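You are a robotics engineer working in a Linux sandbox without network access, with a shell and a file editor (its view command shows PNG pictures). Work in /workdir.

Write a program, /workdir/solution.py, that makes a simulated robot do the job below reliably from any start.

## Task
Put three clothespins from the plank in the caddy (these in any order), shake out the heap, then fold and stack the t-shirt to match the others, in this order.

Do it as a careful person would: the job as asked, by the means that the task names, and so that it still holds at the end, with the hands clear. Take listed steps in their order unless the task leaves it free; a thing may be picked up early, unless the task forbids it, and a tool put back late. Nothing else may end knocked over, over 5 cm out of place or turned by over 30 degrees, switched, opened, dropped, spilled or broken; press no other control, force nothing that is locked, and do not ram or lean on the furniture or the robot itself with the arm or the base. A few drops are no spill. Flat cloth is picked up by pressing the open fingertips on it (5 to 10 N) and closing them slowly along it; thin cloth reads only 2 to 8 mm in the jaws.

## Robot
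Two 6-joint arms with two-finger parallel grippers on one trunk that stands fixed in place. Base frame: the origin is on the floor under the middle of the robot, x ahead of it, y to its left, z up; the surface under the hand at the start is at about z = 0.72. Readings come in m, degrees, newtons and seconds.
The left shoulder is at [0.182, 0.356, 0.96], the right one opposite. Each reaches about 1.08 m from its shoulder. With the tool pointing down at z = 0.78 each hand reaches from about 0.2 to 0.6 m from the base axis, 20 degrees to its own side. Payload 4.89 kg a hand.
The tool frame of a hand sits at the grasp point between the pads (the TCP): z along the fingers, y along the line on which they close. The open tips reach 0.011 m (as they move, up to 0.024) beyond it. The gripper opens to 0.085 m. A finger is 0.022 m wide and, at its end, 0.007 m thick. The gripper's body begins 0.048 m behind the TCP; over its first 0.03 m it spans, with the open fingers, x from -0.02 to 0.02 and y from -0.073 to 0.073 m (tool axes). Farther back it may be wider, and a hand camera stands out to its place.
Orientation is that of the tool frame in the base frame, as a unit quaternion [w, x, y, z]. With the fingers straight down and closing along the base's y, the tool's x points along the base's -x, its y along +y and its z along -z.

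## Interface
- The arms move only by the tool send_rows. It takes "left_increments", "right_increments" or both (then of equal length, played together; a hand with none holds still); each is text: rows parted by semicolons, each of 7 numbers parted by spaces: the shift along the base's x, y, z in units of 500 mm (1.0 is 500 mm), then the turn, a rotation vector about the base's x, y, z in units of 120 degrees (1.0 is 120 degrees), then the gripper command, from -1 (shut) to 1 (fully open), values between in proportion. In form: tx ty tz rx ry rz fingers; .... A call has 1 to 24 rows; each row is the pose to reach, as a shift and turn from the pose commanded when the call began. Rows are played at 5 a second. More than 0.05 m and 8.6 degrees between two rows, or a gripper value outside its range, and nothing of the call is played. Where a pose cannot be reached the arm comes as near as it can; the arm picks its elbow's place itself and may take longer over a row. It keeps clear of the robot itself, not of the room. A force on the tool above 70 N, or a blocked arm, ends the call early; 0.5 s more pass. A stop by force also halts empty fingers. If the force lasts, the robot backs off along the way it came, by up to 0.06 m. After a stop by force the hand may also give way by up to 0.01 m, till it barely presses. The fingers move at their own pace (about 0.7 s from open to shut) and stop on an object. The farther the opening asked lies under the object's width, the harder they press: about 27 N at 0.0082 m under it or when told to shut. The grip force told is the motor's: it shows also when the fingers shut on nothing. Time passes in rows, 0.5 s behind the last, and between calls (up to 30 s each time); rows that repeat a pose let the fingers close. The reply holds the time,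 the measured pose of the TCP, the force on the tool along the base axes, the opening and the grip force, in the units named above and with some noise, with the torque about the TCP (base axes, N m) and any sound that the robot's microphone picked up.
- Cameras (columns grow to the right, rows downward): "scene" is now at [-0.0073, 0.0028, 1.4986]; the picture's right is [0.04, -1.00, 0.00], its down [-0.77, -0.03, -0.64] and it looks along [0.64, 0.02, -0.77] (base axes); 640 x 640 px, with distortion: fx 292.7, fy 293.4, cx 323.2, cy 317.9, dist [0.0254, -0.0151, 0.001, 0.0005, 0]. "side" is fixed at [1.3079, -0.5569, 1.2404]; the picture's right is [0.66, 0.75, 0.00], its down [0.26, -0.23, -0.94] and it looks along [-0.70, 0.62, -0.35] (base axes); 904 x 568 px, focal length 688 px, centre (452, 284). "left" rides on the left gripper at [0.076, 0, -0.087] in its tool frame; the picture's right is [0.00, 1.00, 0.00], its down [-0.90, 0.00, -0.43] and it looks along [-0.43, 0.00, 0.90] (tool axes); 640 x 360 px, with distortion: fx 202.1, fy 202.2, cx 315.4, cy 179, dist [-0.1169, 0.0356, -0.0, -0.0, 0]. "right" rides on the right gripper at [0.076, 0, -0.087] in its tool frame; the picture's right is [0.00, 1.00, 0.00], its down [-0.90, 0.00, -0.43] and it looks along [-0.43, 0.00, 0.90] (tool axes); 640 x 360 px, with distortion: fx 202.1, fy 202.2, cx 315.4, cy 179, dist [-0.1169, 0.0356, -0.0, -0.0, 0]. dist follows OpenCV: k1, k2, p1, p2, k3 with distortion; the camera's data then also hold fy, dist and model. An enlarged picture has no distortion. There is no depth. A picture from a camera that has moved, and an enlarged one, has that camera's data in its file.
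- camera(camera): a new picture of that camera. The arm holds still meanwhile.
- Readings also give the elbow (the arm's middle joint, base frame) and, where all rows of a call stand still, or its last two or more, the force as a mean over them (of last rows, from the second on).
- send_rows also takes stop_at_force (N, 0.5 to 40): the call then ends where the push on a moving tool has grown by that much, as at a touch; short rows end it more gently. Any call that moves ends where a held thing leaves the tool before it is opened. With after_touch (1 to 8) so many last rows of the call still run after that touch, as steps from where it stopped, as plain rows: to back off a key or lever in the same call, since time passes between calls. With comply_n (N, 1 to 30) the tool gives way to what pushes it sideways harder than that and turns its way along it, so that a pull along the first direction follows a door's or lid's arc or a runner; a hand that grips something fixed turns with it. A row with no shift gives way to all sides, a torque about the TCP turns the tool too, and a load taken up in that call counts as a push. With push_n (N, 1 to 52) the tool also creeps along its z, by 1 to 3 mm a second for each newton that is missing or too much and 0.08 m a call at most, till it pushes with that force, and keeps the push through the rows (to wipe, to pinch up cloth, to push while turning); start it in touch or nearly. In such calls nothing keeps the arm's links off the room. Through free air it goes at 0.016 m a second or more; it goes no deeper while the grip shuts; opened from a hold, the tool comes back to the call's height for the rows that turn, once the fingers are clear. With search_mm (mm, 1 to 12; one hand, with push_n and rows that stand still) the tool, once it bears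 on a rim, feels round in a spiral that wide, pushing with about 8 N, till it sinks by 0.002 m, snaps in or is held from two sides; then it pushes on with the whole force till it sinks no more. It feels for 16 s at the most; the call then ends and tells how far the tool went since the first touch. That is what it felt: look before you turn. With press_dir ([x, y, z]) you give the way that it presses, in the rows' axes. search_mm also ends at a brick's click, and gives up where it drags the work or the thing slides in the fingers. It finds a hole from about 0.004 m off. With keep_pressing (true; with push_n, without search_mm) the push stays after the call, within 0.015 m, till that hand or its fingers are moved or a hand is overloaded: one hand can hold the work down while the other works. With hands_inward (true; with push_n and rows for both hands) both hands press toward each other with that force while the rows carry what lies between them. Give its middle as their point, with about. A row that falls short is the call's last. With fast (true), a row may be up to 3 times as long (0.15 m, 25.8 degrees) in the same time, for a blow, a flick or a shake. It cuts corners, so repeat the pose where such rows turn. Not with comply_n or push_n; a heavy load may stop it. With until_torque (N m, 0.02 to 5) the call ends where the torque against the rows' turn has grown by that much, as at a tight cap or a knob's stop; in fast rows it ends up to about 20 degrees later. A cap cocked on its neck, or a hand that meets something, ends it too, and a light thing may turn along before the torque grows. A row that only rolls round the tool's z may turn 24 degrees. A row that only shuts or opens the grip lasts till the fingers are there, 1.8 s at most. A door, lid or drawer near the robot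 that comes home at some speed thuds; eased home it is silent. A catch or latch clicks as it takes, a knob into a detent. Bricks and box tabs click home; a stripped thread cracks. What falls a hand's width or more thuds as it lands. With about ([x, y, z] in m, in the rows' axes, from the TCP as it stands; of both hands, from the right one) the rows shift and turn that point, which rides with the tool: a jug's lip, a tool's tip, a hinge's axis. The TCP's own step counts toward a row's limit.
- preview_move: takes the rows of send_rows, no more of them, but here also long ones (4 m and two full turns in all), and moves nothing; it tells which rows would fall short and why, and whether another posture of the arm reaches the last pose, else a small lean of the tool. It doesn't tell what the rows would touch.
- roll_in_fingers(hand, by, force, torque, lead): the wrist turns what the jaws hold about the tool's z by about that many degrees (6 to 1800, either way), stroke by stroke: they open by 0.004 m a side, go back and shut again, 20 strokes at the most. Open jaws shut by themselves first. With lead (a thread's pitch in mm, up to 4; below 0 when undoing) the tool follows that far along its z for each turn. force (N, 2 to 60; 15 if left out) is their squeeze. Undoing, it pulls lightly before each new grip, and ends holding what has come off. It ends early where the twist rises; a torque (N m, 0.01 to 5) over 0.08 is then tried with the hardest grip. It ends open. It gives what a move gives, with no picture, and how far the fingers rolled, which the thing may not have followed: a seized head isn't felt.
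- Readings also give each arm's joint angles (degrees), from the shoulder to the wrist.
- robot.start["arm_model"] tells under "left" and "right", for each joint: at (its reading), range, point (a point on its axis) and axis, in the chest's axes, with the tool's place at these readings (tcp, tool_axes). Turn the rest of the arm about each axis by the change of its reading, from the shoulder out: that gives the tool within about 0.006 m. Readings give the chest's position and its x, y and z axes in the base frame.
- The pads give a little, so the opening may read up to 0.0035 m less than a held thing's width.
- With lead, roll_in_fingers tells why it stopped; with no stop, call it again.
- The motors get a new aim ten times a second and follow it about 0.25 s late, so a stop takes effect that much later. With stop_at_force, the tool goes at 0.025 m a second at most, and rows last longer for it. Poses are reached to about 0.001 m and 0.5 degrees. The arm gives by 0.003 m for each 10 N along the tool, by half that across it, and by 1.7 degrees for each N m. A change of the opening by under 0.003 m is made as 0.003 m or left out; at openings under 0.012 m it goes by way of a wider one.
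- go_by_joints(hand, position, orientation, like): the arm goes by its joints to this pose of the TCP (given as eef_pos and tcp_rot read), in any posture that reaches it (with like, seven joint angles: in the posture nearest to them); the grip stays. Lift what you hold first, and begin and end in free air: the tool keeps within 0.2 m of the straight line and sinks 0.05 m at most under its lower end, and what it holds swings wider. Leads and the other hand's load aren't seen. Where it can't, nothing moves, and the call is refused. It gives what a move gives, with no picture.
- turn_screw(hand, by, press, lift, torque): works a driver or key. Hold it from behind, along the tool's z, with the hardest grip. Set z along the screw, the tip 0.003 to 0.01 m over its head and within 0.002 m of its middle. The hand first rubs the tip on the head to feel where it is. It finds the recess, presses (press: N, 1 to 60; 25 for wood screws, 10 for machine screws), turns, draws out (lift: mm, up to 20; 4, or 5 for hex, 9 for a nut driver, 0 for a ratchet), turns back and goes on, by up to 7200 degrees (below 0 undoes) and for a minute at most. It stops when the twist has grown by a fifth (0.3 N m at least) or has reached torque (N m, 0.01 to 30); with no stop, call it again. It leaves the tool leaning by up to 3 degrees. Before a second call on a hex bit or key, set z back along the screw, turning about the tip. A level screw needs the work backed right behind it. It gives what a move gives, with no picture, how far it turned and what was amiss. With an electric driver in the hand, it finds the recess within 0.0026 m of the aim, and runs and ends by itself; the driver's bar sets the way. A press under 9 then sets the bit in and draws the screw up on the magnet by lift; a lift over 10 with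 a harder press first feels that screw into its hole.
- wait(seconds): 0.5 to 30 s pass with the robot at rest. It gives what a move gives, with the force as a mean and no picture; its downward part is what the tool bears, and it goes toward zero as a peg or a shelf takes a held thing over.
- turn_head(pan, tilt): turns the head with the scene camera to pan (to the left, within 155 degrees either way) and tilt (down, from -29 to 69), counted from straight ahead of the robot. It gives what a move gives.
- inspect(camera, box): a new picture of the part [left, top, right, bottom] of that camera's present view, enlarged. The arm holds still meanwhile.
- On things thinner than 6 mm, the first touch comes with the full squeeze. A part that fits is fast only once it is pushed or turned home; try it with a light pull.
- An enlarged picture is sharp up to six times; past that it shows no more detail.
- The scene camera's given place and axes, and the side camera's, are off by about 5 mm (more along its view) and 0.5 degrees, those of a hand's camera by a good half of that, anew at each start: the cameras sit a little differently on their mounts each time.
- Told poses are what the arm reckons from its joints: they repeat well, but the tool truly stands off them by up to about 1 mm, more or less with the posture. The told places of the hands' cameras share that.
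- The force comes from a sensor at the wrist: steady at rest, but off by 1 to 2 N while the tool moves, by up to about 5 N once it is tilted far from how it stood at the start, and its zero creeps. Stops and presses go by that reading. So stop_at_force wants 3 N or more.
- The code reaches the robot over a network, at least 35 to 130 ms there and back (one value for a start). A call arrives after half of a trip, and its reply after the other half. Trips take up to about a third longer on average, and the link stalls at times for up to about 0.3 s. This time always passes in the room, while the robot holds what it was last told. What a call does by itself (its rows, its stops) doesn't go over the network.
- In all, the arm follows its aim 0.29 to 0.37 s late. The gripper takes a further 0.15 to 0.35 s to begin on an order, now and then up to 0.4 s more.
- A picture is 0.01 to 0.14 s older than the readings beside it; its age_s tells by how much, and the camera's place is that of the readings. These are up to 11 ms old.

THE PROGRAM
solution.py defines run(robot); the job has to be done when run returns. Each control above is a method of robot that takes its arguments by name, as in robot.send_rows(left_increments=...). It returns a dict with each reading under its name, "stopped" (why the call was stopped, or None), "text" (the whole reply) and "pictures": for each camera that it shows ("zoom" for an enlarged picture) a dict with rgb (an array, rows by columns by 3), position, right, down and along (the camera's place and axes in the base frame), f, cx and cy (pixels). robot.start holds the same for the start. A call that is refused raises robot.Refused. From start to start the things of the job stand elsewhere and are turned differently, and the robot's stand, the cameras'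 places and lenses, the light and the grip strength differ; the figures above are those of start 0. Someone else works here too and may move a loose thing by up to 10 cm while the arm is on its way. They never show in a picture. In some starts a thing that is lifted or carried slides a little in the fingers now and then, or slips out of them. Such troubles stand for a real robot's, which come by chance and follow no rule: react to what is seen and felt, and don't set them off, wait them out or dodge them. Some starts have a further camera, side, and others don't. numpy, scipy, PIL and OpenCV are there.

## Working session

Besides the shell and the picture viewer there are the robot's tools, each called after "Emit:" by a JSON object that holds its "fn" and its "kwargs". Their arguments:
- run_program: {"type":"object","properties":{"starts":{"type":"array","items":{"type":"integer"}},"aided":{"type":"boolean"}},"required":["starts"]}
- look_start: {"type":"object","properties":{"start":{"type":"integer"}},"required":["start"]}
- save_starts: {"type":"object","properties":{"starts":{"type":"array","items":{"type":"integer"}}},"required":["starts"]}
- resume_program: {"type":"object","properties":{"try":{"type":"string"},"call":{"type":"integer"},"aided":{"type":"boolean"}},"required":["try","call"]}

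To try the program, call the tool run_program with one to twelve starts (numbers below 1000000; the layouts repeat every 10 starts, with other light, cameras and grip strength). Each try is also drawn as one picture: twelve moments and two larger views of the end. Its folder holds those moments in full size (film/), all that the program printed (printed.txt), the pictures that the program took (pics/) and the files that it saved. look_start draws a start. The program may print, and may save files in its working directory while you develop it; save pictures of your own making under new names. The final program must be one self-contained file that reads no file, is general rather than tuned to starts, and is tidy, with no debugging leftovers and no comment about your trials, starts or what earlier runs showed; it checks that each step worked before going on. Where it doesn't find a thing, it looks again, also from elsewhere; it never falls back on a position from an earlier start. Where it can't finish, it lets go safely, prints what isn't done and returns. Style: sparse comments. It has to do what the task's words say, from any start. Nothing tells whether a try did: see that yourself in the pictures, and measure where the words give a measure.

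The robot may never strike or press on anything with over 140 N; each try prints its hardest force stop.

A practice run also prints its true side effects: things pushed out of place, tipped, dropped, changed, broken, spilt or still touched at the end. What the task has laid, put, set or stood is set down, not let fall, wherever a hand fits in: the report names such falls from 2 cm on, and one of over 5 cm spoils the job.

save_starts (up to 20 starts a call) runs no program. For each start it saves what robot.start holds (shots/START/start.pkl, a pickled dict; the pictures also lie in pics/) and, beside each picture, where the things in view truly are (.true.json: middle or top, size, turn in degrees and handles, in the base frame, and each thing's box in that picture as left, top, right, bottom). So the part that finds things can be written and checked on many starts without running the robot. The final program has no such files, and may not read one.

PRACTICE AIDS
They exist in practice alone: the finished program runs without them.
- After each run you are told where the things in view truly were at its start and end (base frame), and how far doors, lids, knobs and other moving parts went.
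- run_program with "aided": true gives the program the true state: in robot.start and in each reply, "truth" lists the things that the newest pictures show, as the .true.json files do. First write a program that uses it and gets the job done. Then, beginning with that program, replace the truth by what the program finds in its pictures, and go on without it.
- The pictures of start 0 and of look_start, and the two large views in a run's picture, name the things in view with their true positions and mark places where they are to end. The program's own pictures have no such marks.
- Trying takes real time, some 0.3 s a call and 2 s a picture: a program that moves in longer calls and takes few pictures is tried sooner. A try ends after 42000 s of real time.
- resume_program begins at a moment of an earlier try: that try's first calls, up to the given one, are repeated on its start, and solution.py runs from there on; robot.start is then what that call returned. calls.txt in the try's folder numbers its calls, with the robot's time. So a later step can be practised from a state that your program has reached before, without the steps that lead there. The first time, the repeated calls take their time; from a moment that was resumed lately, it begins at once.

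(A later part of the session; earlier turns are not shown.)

View /workdir/v/m0.jpg

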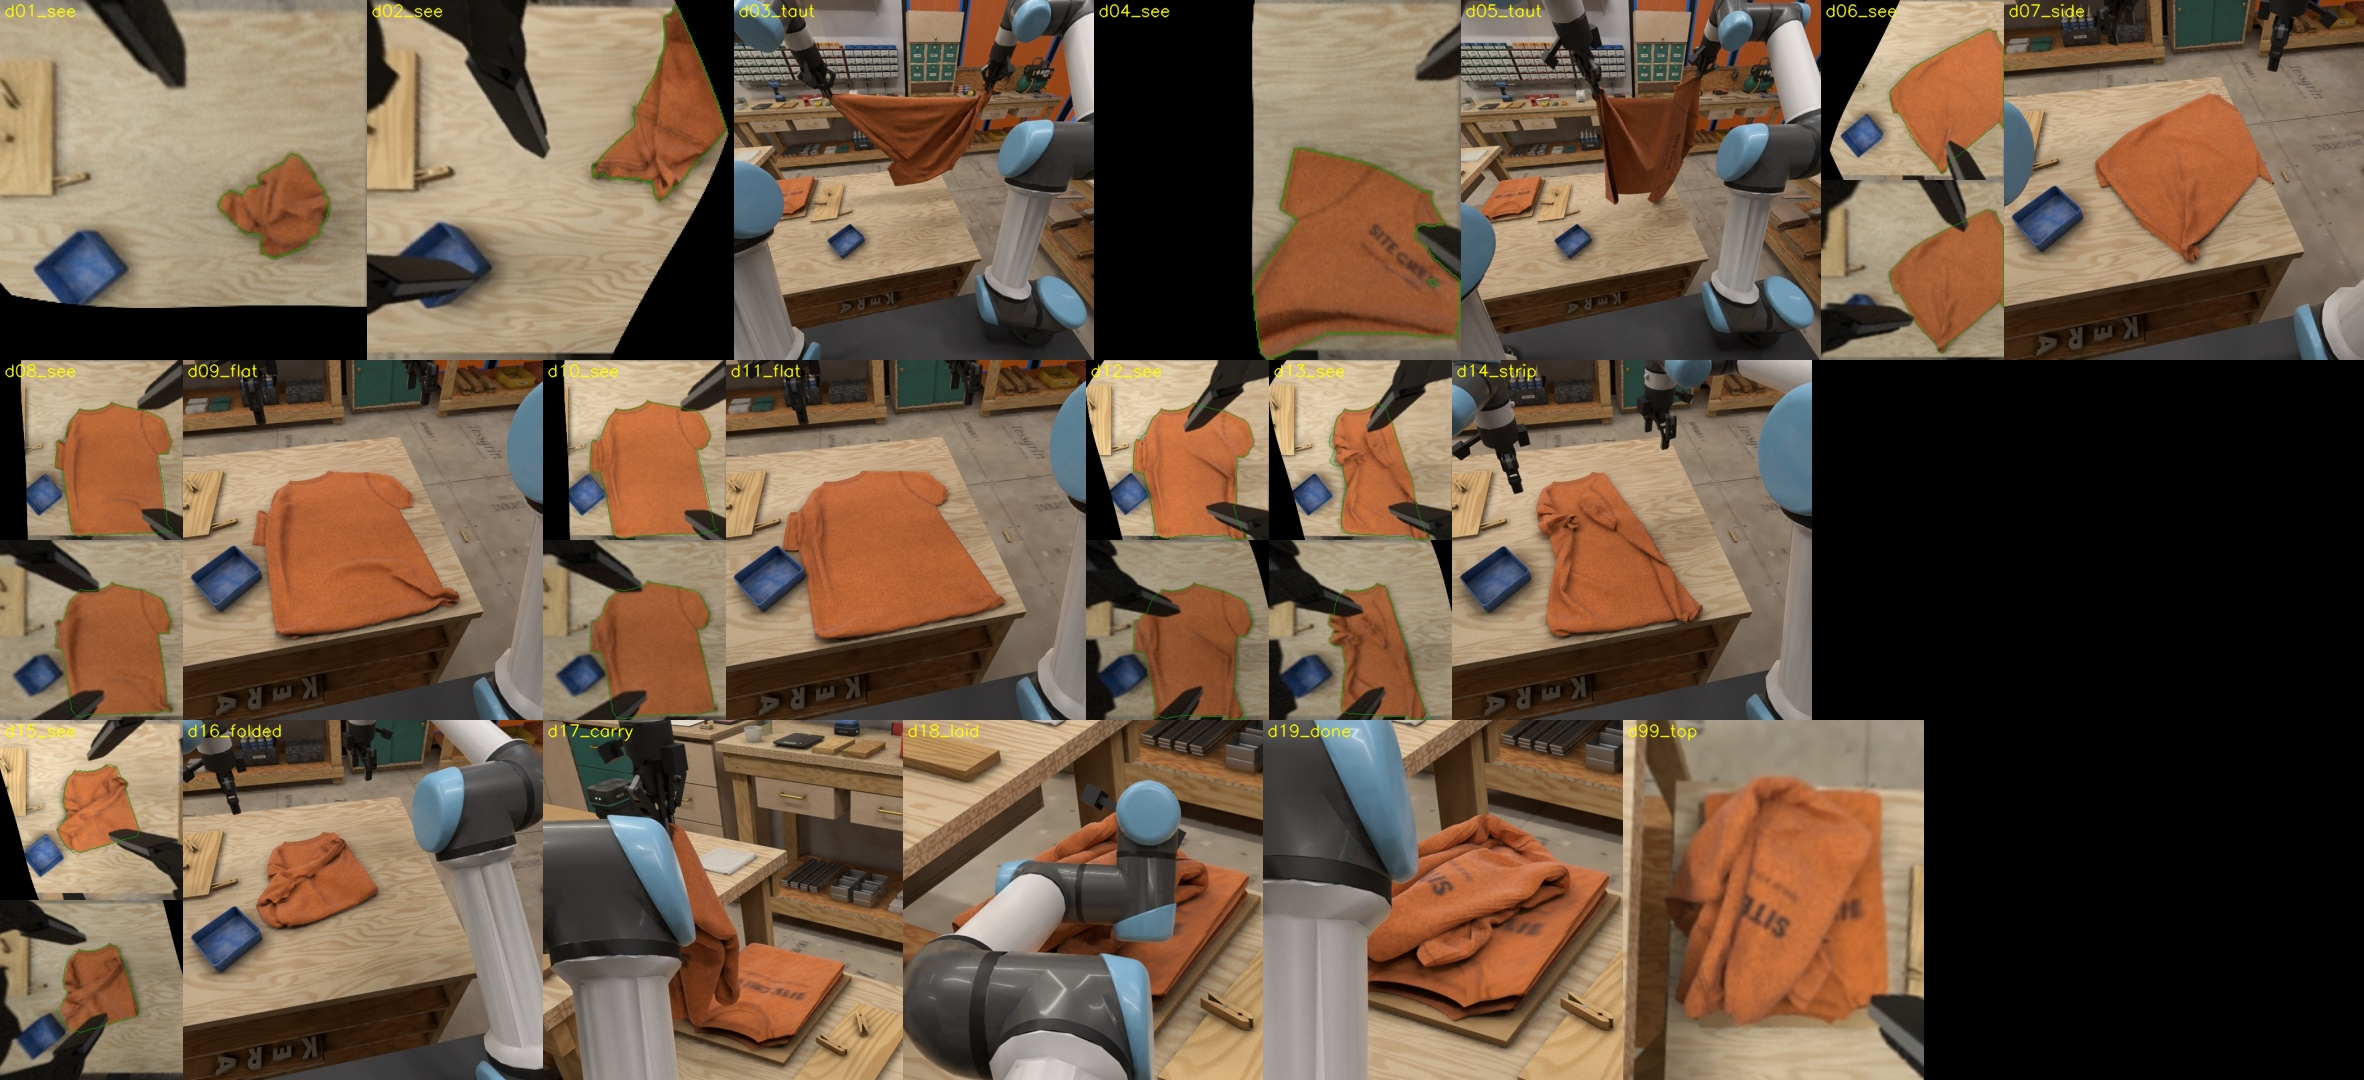

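View /workdir/v/m3.jpg

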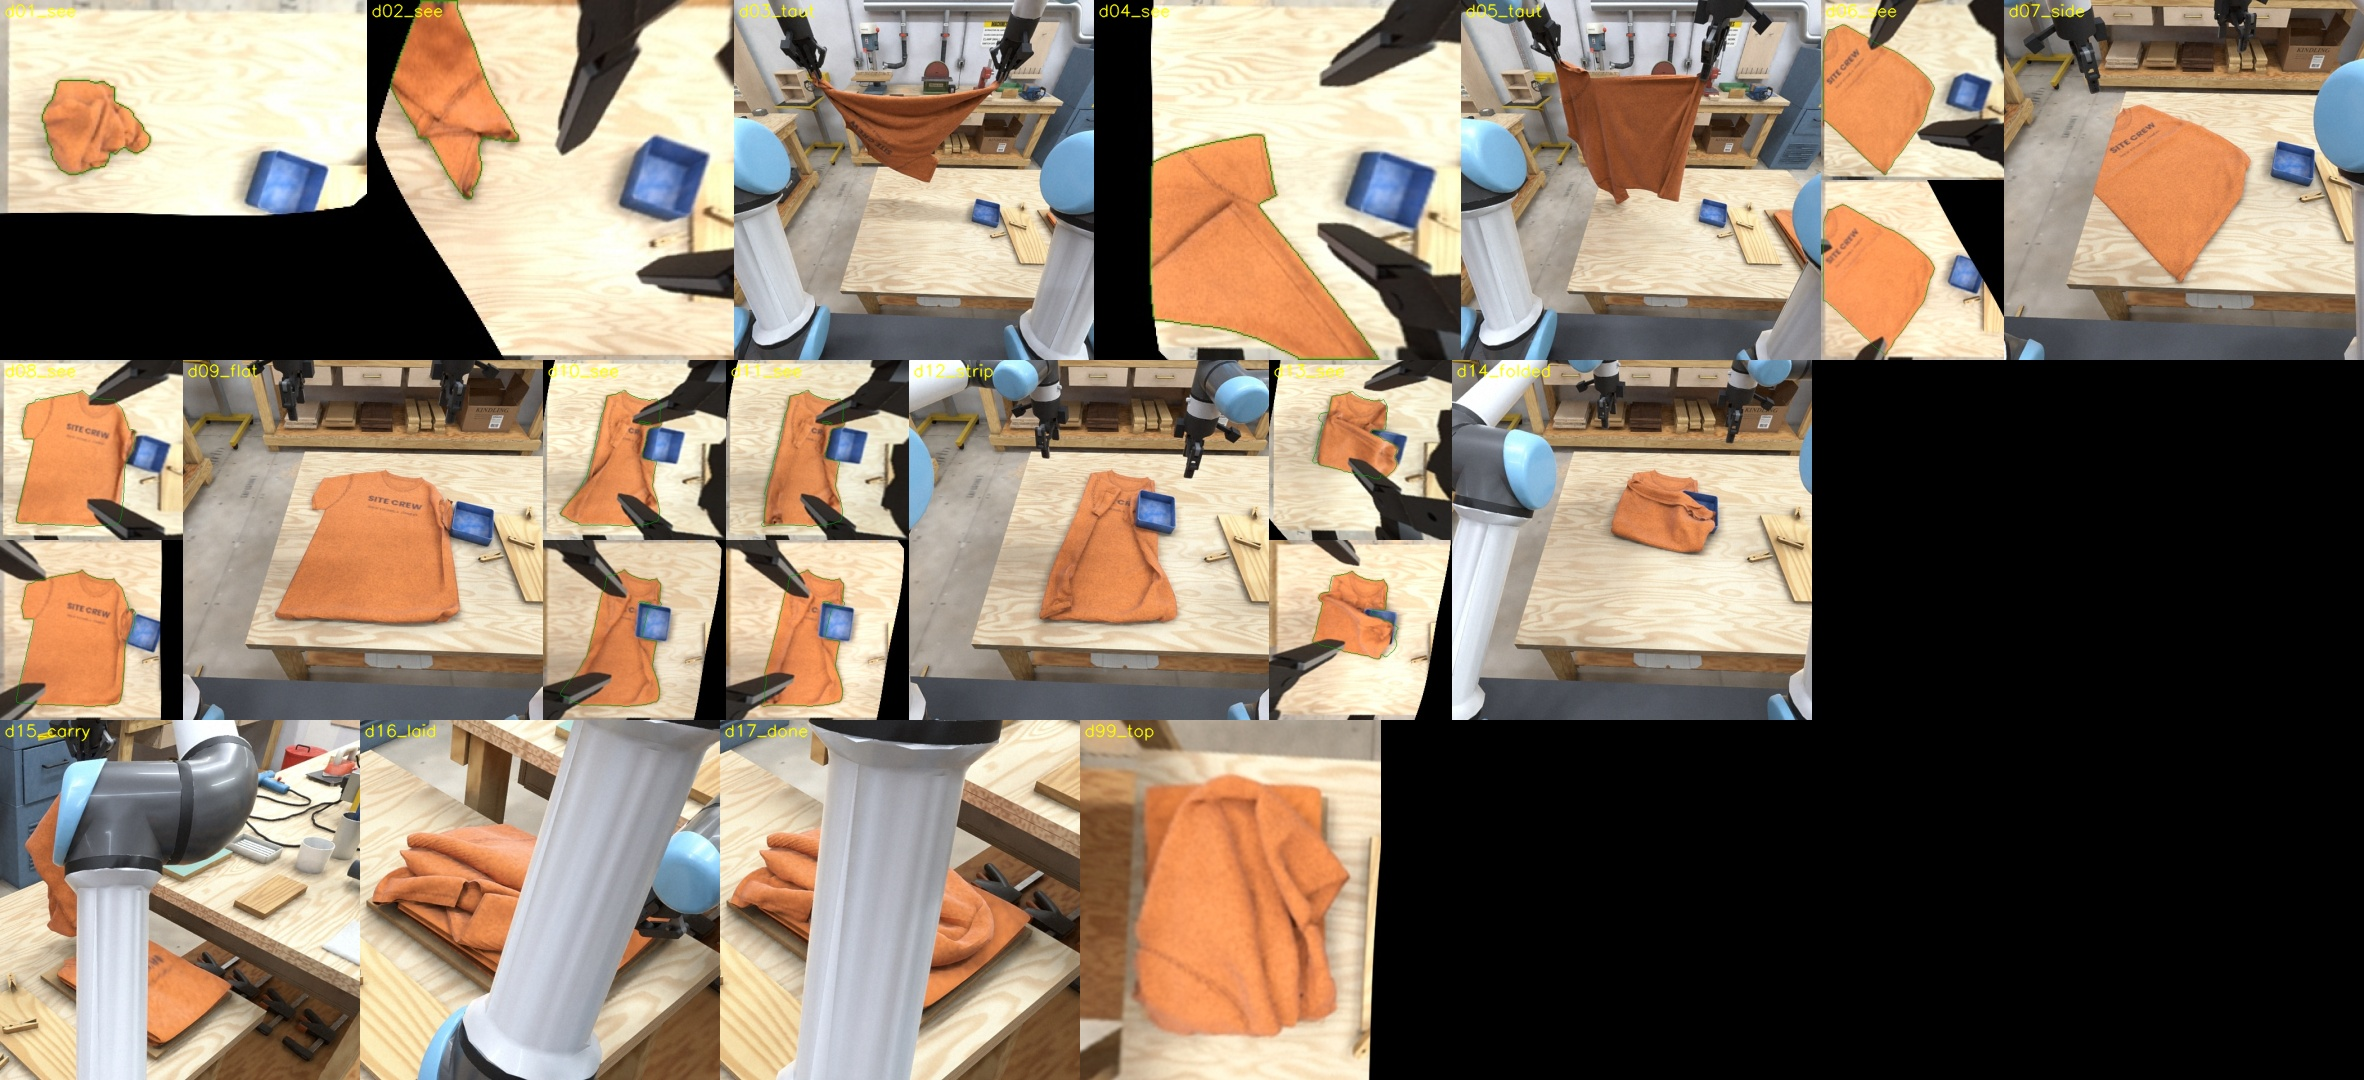

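View /workdir/v/m7.jpg

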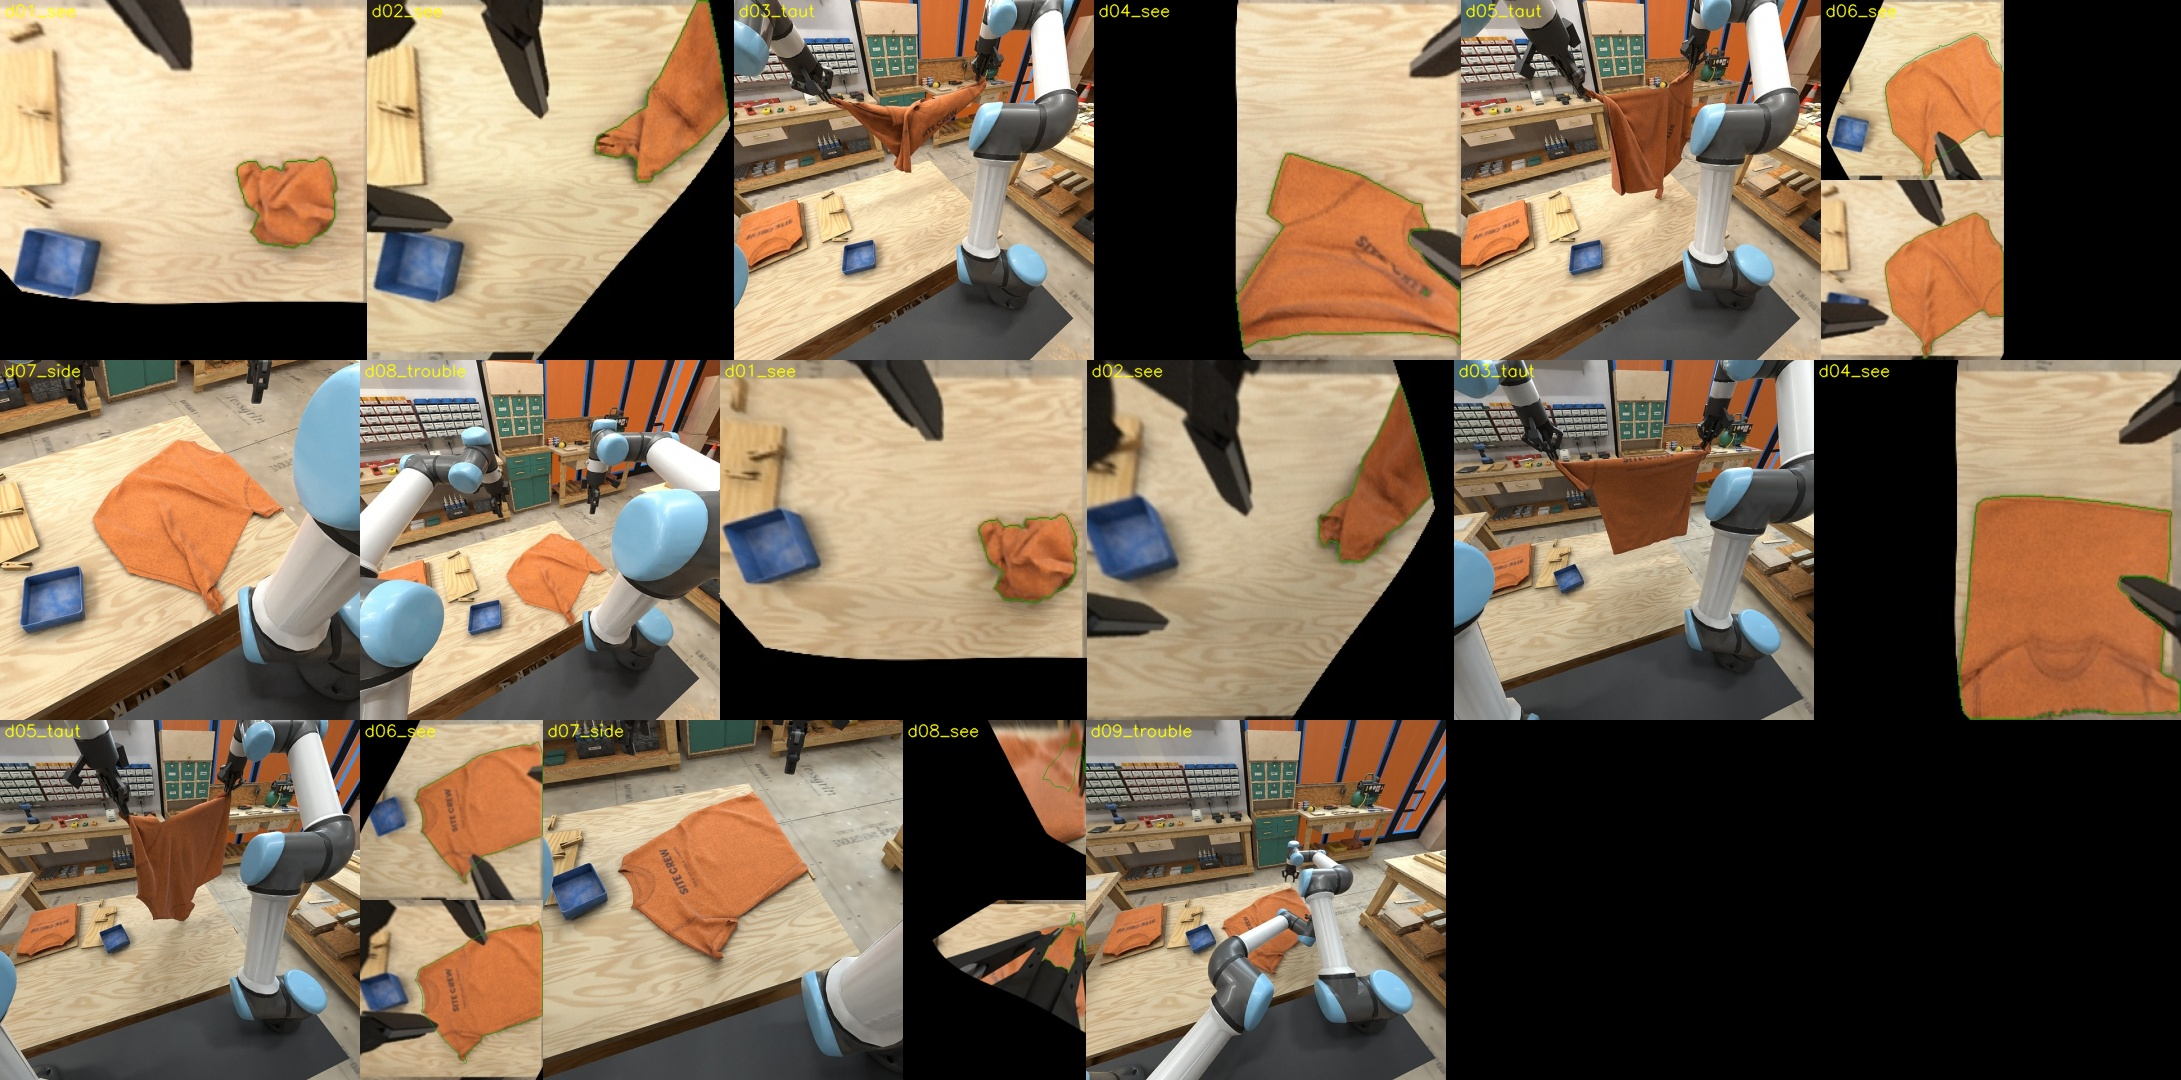

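```bash
cd /workdir; ls; ls runs; wc -l src/*; cat src/a_rig.py
```

```text
lib.py
mk.sh
mock.py
mont.py
old
oldbase.py
pics
runs
shots
solution.py
src
start0
v
002_start0
003_start0
004_start0
004_start1
004_start3
004_start7
005_start0
005_start1
005_start2
005_start3
005_start4
005_start5
005_start6
005_start7
005_start8
005_start9
006_start0
006_start3
006_start7
006_start8
006_start9
  196 src/a_rig.py
  124 src/b_see.py
  415 src/d_shirt.py
   71 src/x_debug.py
   35 src/z_exp4.py
  841 total
"""Clothespins into the caddy; then the t-shirt is shaken out, folded and put on its pile."""
import cv2
import numpy as np
from scipy.spatial.transform import Rotation

HANDS = ('left', 'right')
SIDE = {'left': 1, 'right': -1}
OTHER = {'left': 'right', 'right': 'left'}
AXIS = {hand: np.array([0.06, 0.42 * SIDE[hand]]) for hand in HANDS}
SHOULDER_Z = 0.96
TABLE_Z = 0.72
TIP = 0.024
OPEN = 0.085
DOWN = Rotation.from_matrix(np.diag([-1.0, 1.0, -1.0]))
TRAVEL, CARRY, LAY, FINE = 0.125, 0.085, 0.05, 0.025


class Trouble(Exception):
    """A step did not work."""


def norm(v):
    return np.linalg.norm(v, axis=-1)


def unit(v):
    return v / np.maximum(norm(v), 1e-9)[..., None]


def heading(v):
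    return np.degrees(np.arctan2(v[..., 1], v[..., 0]))


def toward(degrees):
    return np.stack([np.cos(np.radians(degrees)), np.sin(np.radians(degrees))], -1)


def left_of(v):
    return np.stack([-v[..., 1], v[..., 0]], -1)


def wrap(degrees, period=360):
    return (degrees + period / 2) % period - period / 2


def to(xy=(None, None), z=None, yaw=None, tilt=(None, None), gap=None):
    """A pose of the shut fingertips; tilt is the way they point, in degrees. What is left out stays."""
    return np.array([*xy, z, yaw, *tilt, gap], float)


def finger_axis(tilt):
    angle = np.radians(norm(tilt))[..., None]
    return np.concatenate([unit(tilt) * np.sin(angle), -np.cos(angle)], -1)


def rotation(pose):
    lean = Rotation.from_rotvec([pose[5], -pose[4], 0], degrees=True)
    return lean * Rotation.from_euler('z', pose[3], degrees=True) * DOWN


def tcp(pose):
    return pose[:3] - TIP * finger_axis(pose[4:6])


def arm_plane(hand, xy):
    offset = xy - AXIS[hand]
    return toward(heading(offset) + SIDE[hand] * np.degrees(np.arcsin(0.134 / np.maximum(norm(offset), 0.135))))


def stretch(hand, tip, tilt):
    """Distance from shoulder to wrist; the arm spans 0.13 to 0.817 m."""
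    axis = finger_axis(tilt)
    centre = tip - (0.242 + TIP) * axis
    ahead = arm_plane(hand, centre[..., :2])
    across = np.concatenate([left_of(ahead), 0 * ahead[..., :1]], -1)
    wrist = centre - 0.1 * unit(np.cross(axis, across))
    out = ((wrist[..., :2] - AXIS[hand]) * ahead).sum(-1)
    return np.hypot(out, wrist[..., 2] - SHOULDER_Z) * np.sign(out + 0.05)


def strain(span):
    return 1500 * np.maximum(span - 0.79, 0) + 20000 * np.maximum(span - 0.811, 0) + 6000 * np.maximum(0.17 - span, 0)


def within_reach(hand, poses):
    """Tilts each pose outward or inward as far as the arm needs to get there."""
    extra = np.arange(-45.0, 140)
    tilts = poses[:, None, 4:6] + extra[:, None] * arm_plane(hand, poses[:, None, :2])
    best = (np.abs(extra) + strain(stretch(hand, poses[:, None, :3], tilts))).argmin(1)
    poses = poses.copy()
    poses[:, 4:6] = tilts[np.arange(len(poses)), best]
    return poses


def grip_pose(hand, xy, z, yaws, penalties, pitches=(0, 10, 20, 27, 34, -10, -20, -27, -34, -42)):
    """The best of the given yaws, pitched only so that both fingertips stay level; with its cost."""
    yaw, pitch = (a.ravel() for a in np.meshgrid(yaws, pitches, indexing='ij'))
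    tilt = toward(yaw) * pitch[:, None]
    tip = np.stack([0 * yaw + xy[0], 0 * yaw + xy[1], z + 0.011 * np.abs(np.sin(np.radians(pitch)))], -1)
    twist = np.abs(yaw - heading(xy - AXIS[hand]))
    cost = np.repeat(penalties, len(pitches)) + np.abs(pitch) + strain(stretch(hand, tip, tilt))
    cost += 10 * np.maximum(twist - 140, 0)
    best = cost.argmin()
    return to(xy, tip[best, 2], yaw[best], tilt[best]), cost[best]


class Rig:
    """Both arms, moved along straight legs between poses."""

    def __init__(self, robot):
        self.robot = robot
        self.read = robot.start
        self.sent = {hand: self.measured(hand) for hand in HANDS}
        self.pose = {hand: pose.copy() for hand, pose in self.sent.items()}

    def measured(self, hand):
        w, x, y, z = self.read[hand + '_tcp_rot']
        turn = Rotation.from_quat([x, y, z, w])
        axis = turn.apply([0, 0, 1.0])
        tip = np.array(self.read[hand + '_eef_pos']) + TIP * axis
        tilt = unit(axis[:2]) * np.degrees(np.arccos(np.clip(-axis[2], -1, 1)))
        yaw = (Rotation.from_rotvec([tilt[1], -tilt[0], 0], degrees=True).inv() * turn * DOWN).as_rotvec(degrees=True)[2]
        radial = heading(tip[:2] - AXIS[hand])
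        gap = 0 if self.read[hand + '_gripper_force'] > 1.5 else self.gap(hand)
        return to(tip[:2], tip[2], radial + wrap(yaw - radial), tilt, gap)

    def gap(self, hand):
        return self.read[hand + '_finger_gap']

    def force(self, hand):
        return np.array(self.read[hand + '_force'], float)

    def holds(self, hand):
        return self.pose[hand][6] == 0 and self.gap(hand) > 0.0012

    def picture(self, camera):
        return self.robot.camera(camera=camera)['pictures'][camera]

    def rows(self, legs):
        """Each leg gives poses by hand, and may give its 'pace' (m a row) or its least number of 'rows'."""
        now, last, rows = dict(self.pose), dict(self.sent), []
        for leg in legs:
            aim = {h: np.where(np.isnan(leg[h]), now[h], leg[h]) if h in leg else now[h] for h in HANDS}
            count = leg.get('rows', 1)
            for h in HANDS:
                change = aim[h] - now[h]
                count = max(count, norm(change[:3]) / leg.get('pace', TRAVEL), (abs(change[3]) + norm(change[4:6])) / 22)
            share = np.linspace(0, 1, int(np.ceil(count - 1e-6)) + 1)[1:, None]
            path = {h: within_reach(h, now[h] + share * (aim[h] - now[h])) if h in leg
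                    else np.tile(last[h], (len(share), 1)) for h in HANDS}
            for i in range(len(share)):
                parts = int(np.ceil(max(max((rotation(path[h][i]) * rotation(last[h]).inv()).magnitude() / 0.41,
                                            norm(tcp(path[h][i]) - tcp(last[h])) / 0.14, 1) for h in HANDS)))
                for part in range(1, parts + 1):
                    between = {h: last[h] + part / parts * (path[h][i] - last[h]) for h in HANDS}
                    rows.append({h: np.append(between[h][:6], aim[h][6]) for h in HANDS})
                last = rows[-1]
            now = aim
        return rows, now

    def move(self, *legs, touch=None):
        """Plays the legs. With touch (N) it may end at a contact, and tells whether it did."""
        hands = [h for h in HANDS if any(h in leg for leg in legs)]
        rows, self.pose = self.rows(legs)
        options = {'stop_at_force': touch} if touch else {'fast': True}
        for first in range(0, len(rows), 24):
            batch = rows[first:first + 24]
            text = {h + '_increments': '; '.join(self.row_text(self.sent[h], row[h]) for row in batch) for h in hands}
            self.read = self.robot.send_rows(**text, **options)
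            self.sent = dict(batch[-1])
            stopped = self.read['stopped']
            for h in hands:
                found = np.append(self.measured(h)[:6], self.sent[h][6])
                if stopped or norm(found[:3] - self.sent[h][:3]) > 0.02:
                    self.sent[h] = found
                if stopped:
                    self.pose[h] = found.copy()
            if stopped:
                if touch and 'left the tool' not in stopped:
                    return True
                raise Trouble(stopped)
        return False

    @staticmethod
    def row_text(start, pose):
        turn = (rotation(pose) * rotation(start).inv()).as_rotvec(degrees=True)
        values = [*(tcp(pose) - tcp(start)) / 0.5, *turn / 120, np.clip(2 * pose[6] / OPEN - 1, -1, 1)]
        return ' '.join('%.5f' % value for value in values)

    def nearest_yaw(self, hand, yaw, xy):
        """Of a yaw and its opposite, the one that is quicker to turn to and that the wrist allows at xy."""
        options = wrap(yaw, 180) + np.array([-180, 0, 180])
        twist = np.abs(options - heading(xy - AXIS[hand]))
        return options[(np.abs(options - self.pose[hand][3]) + 20 * np.maximum(twist - 115, 0)).argmin()]
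```

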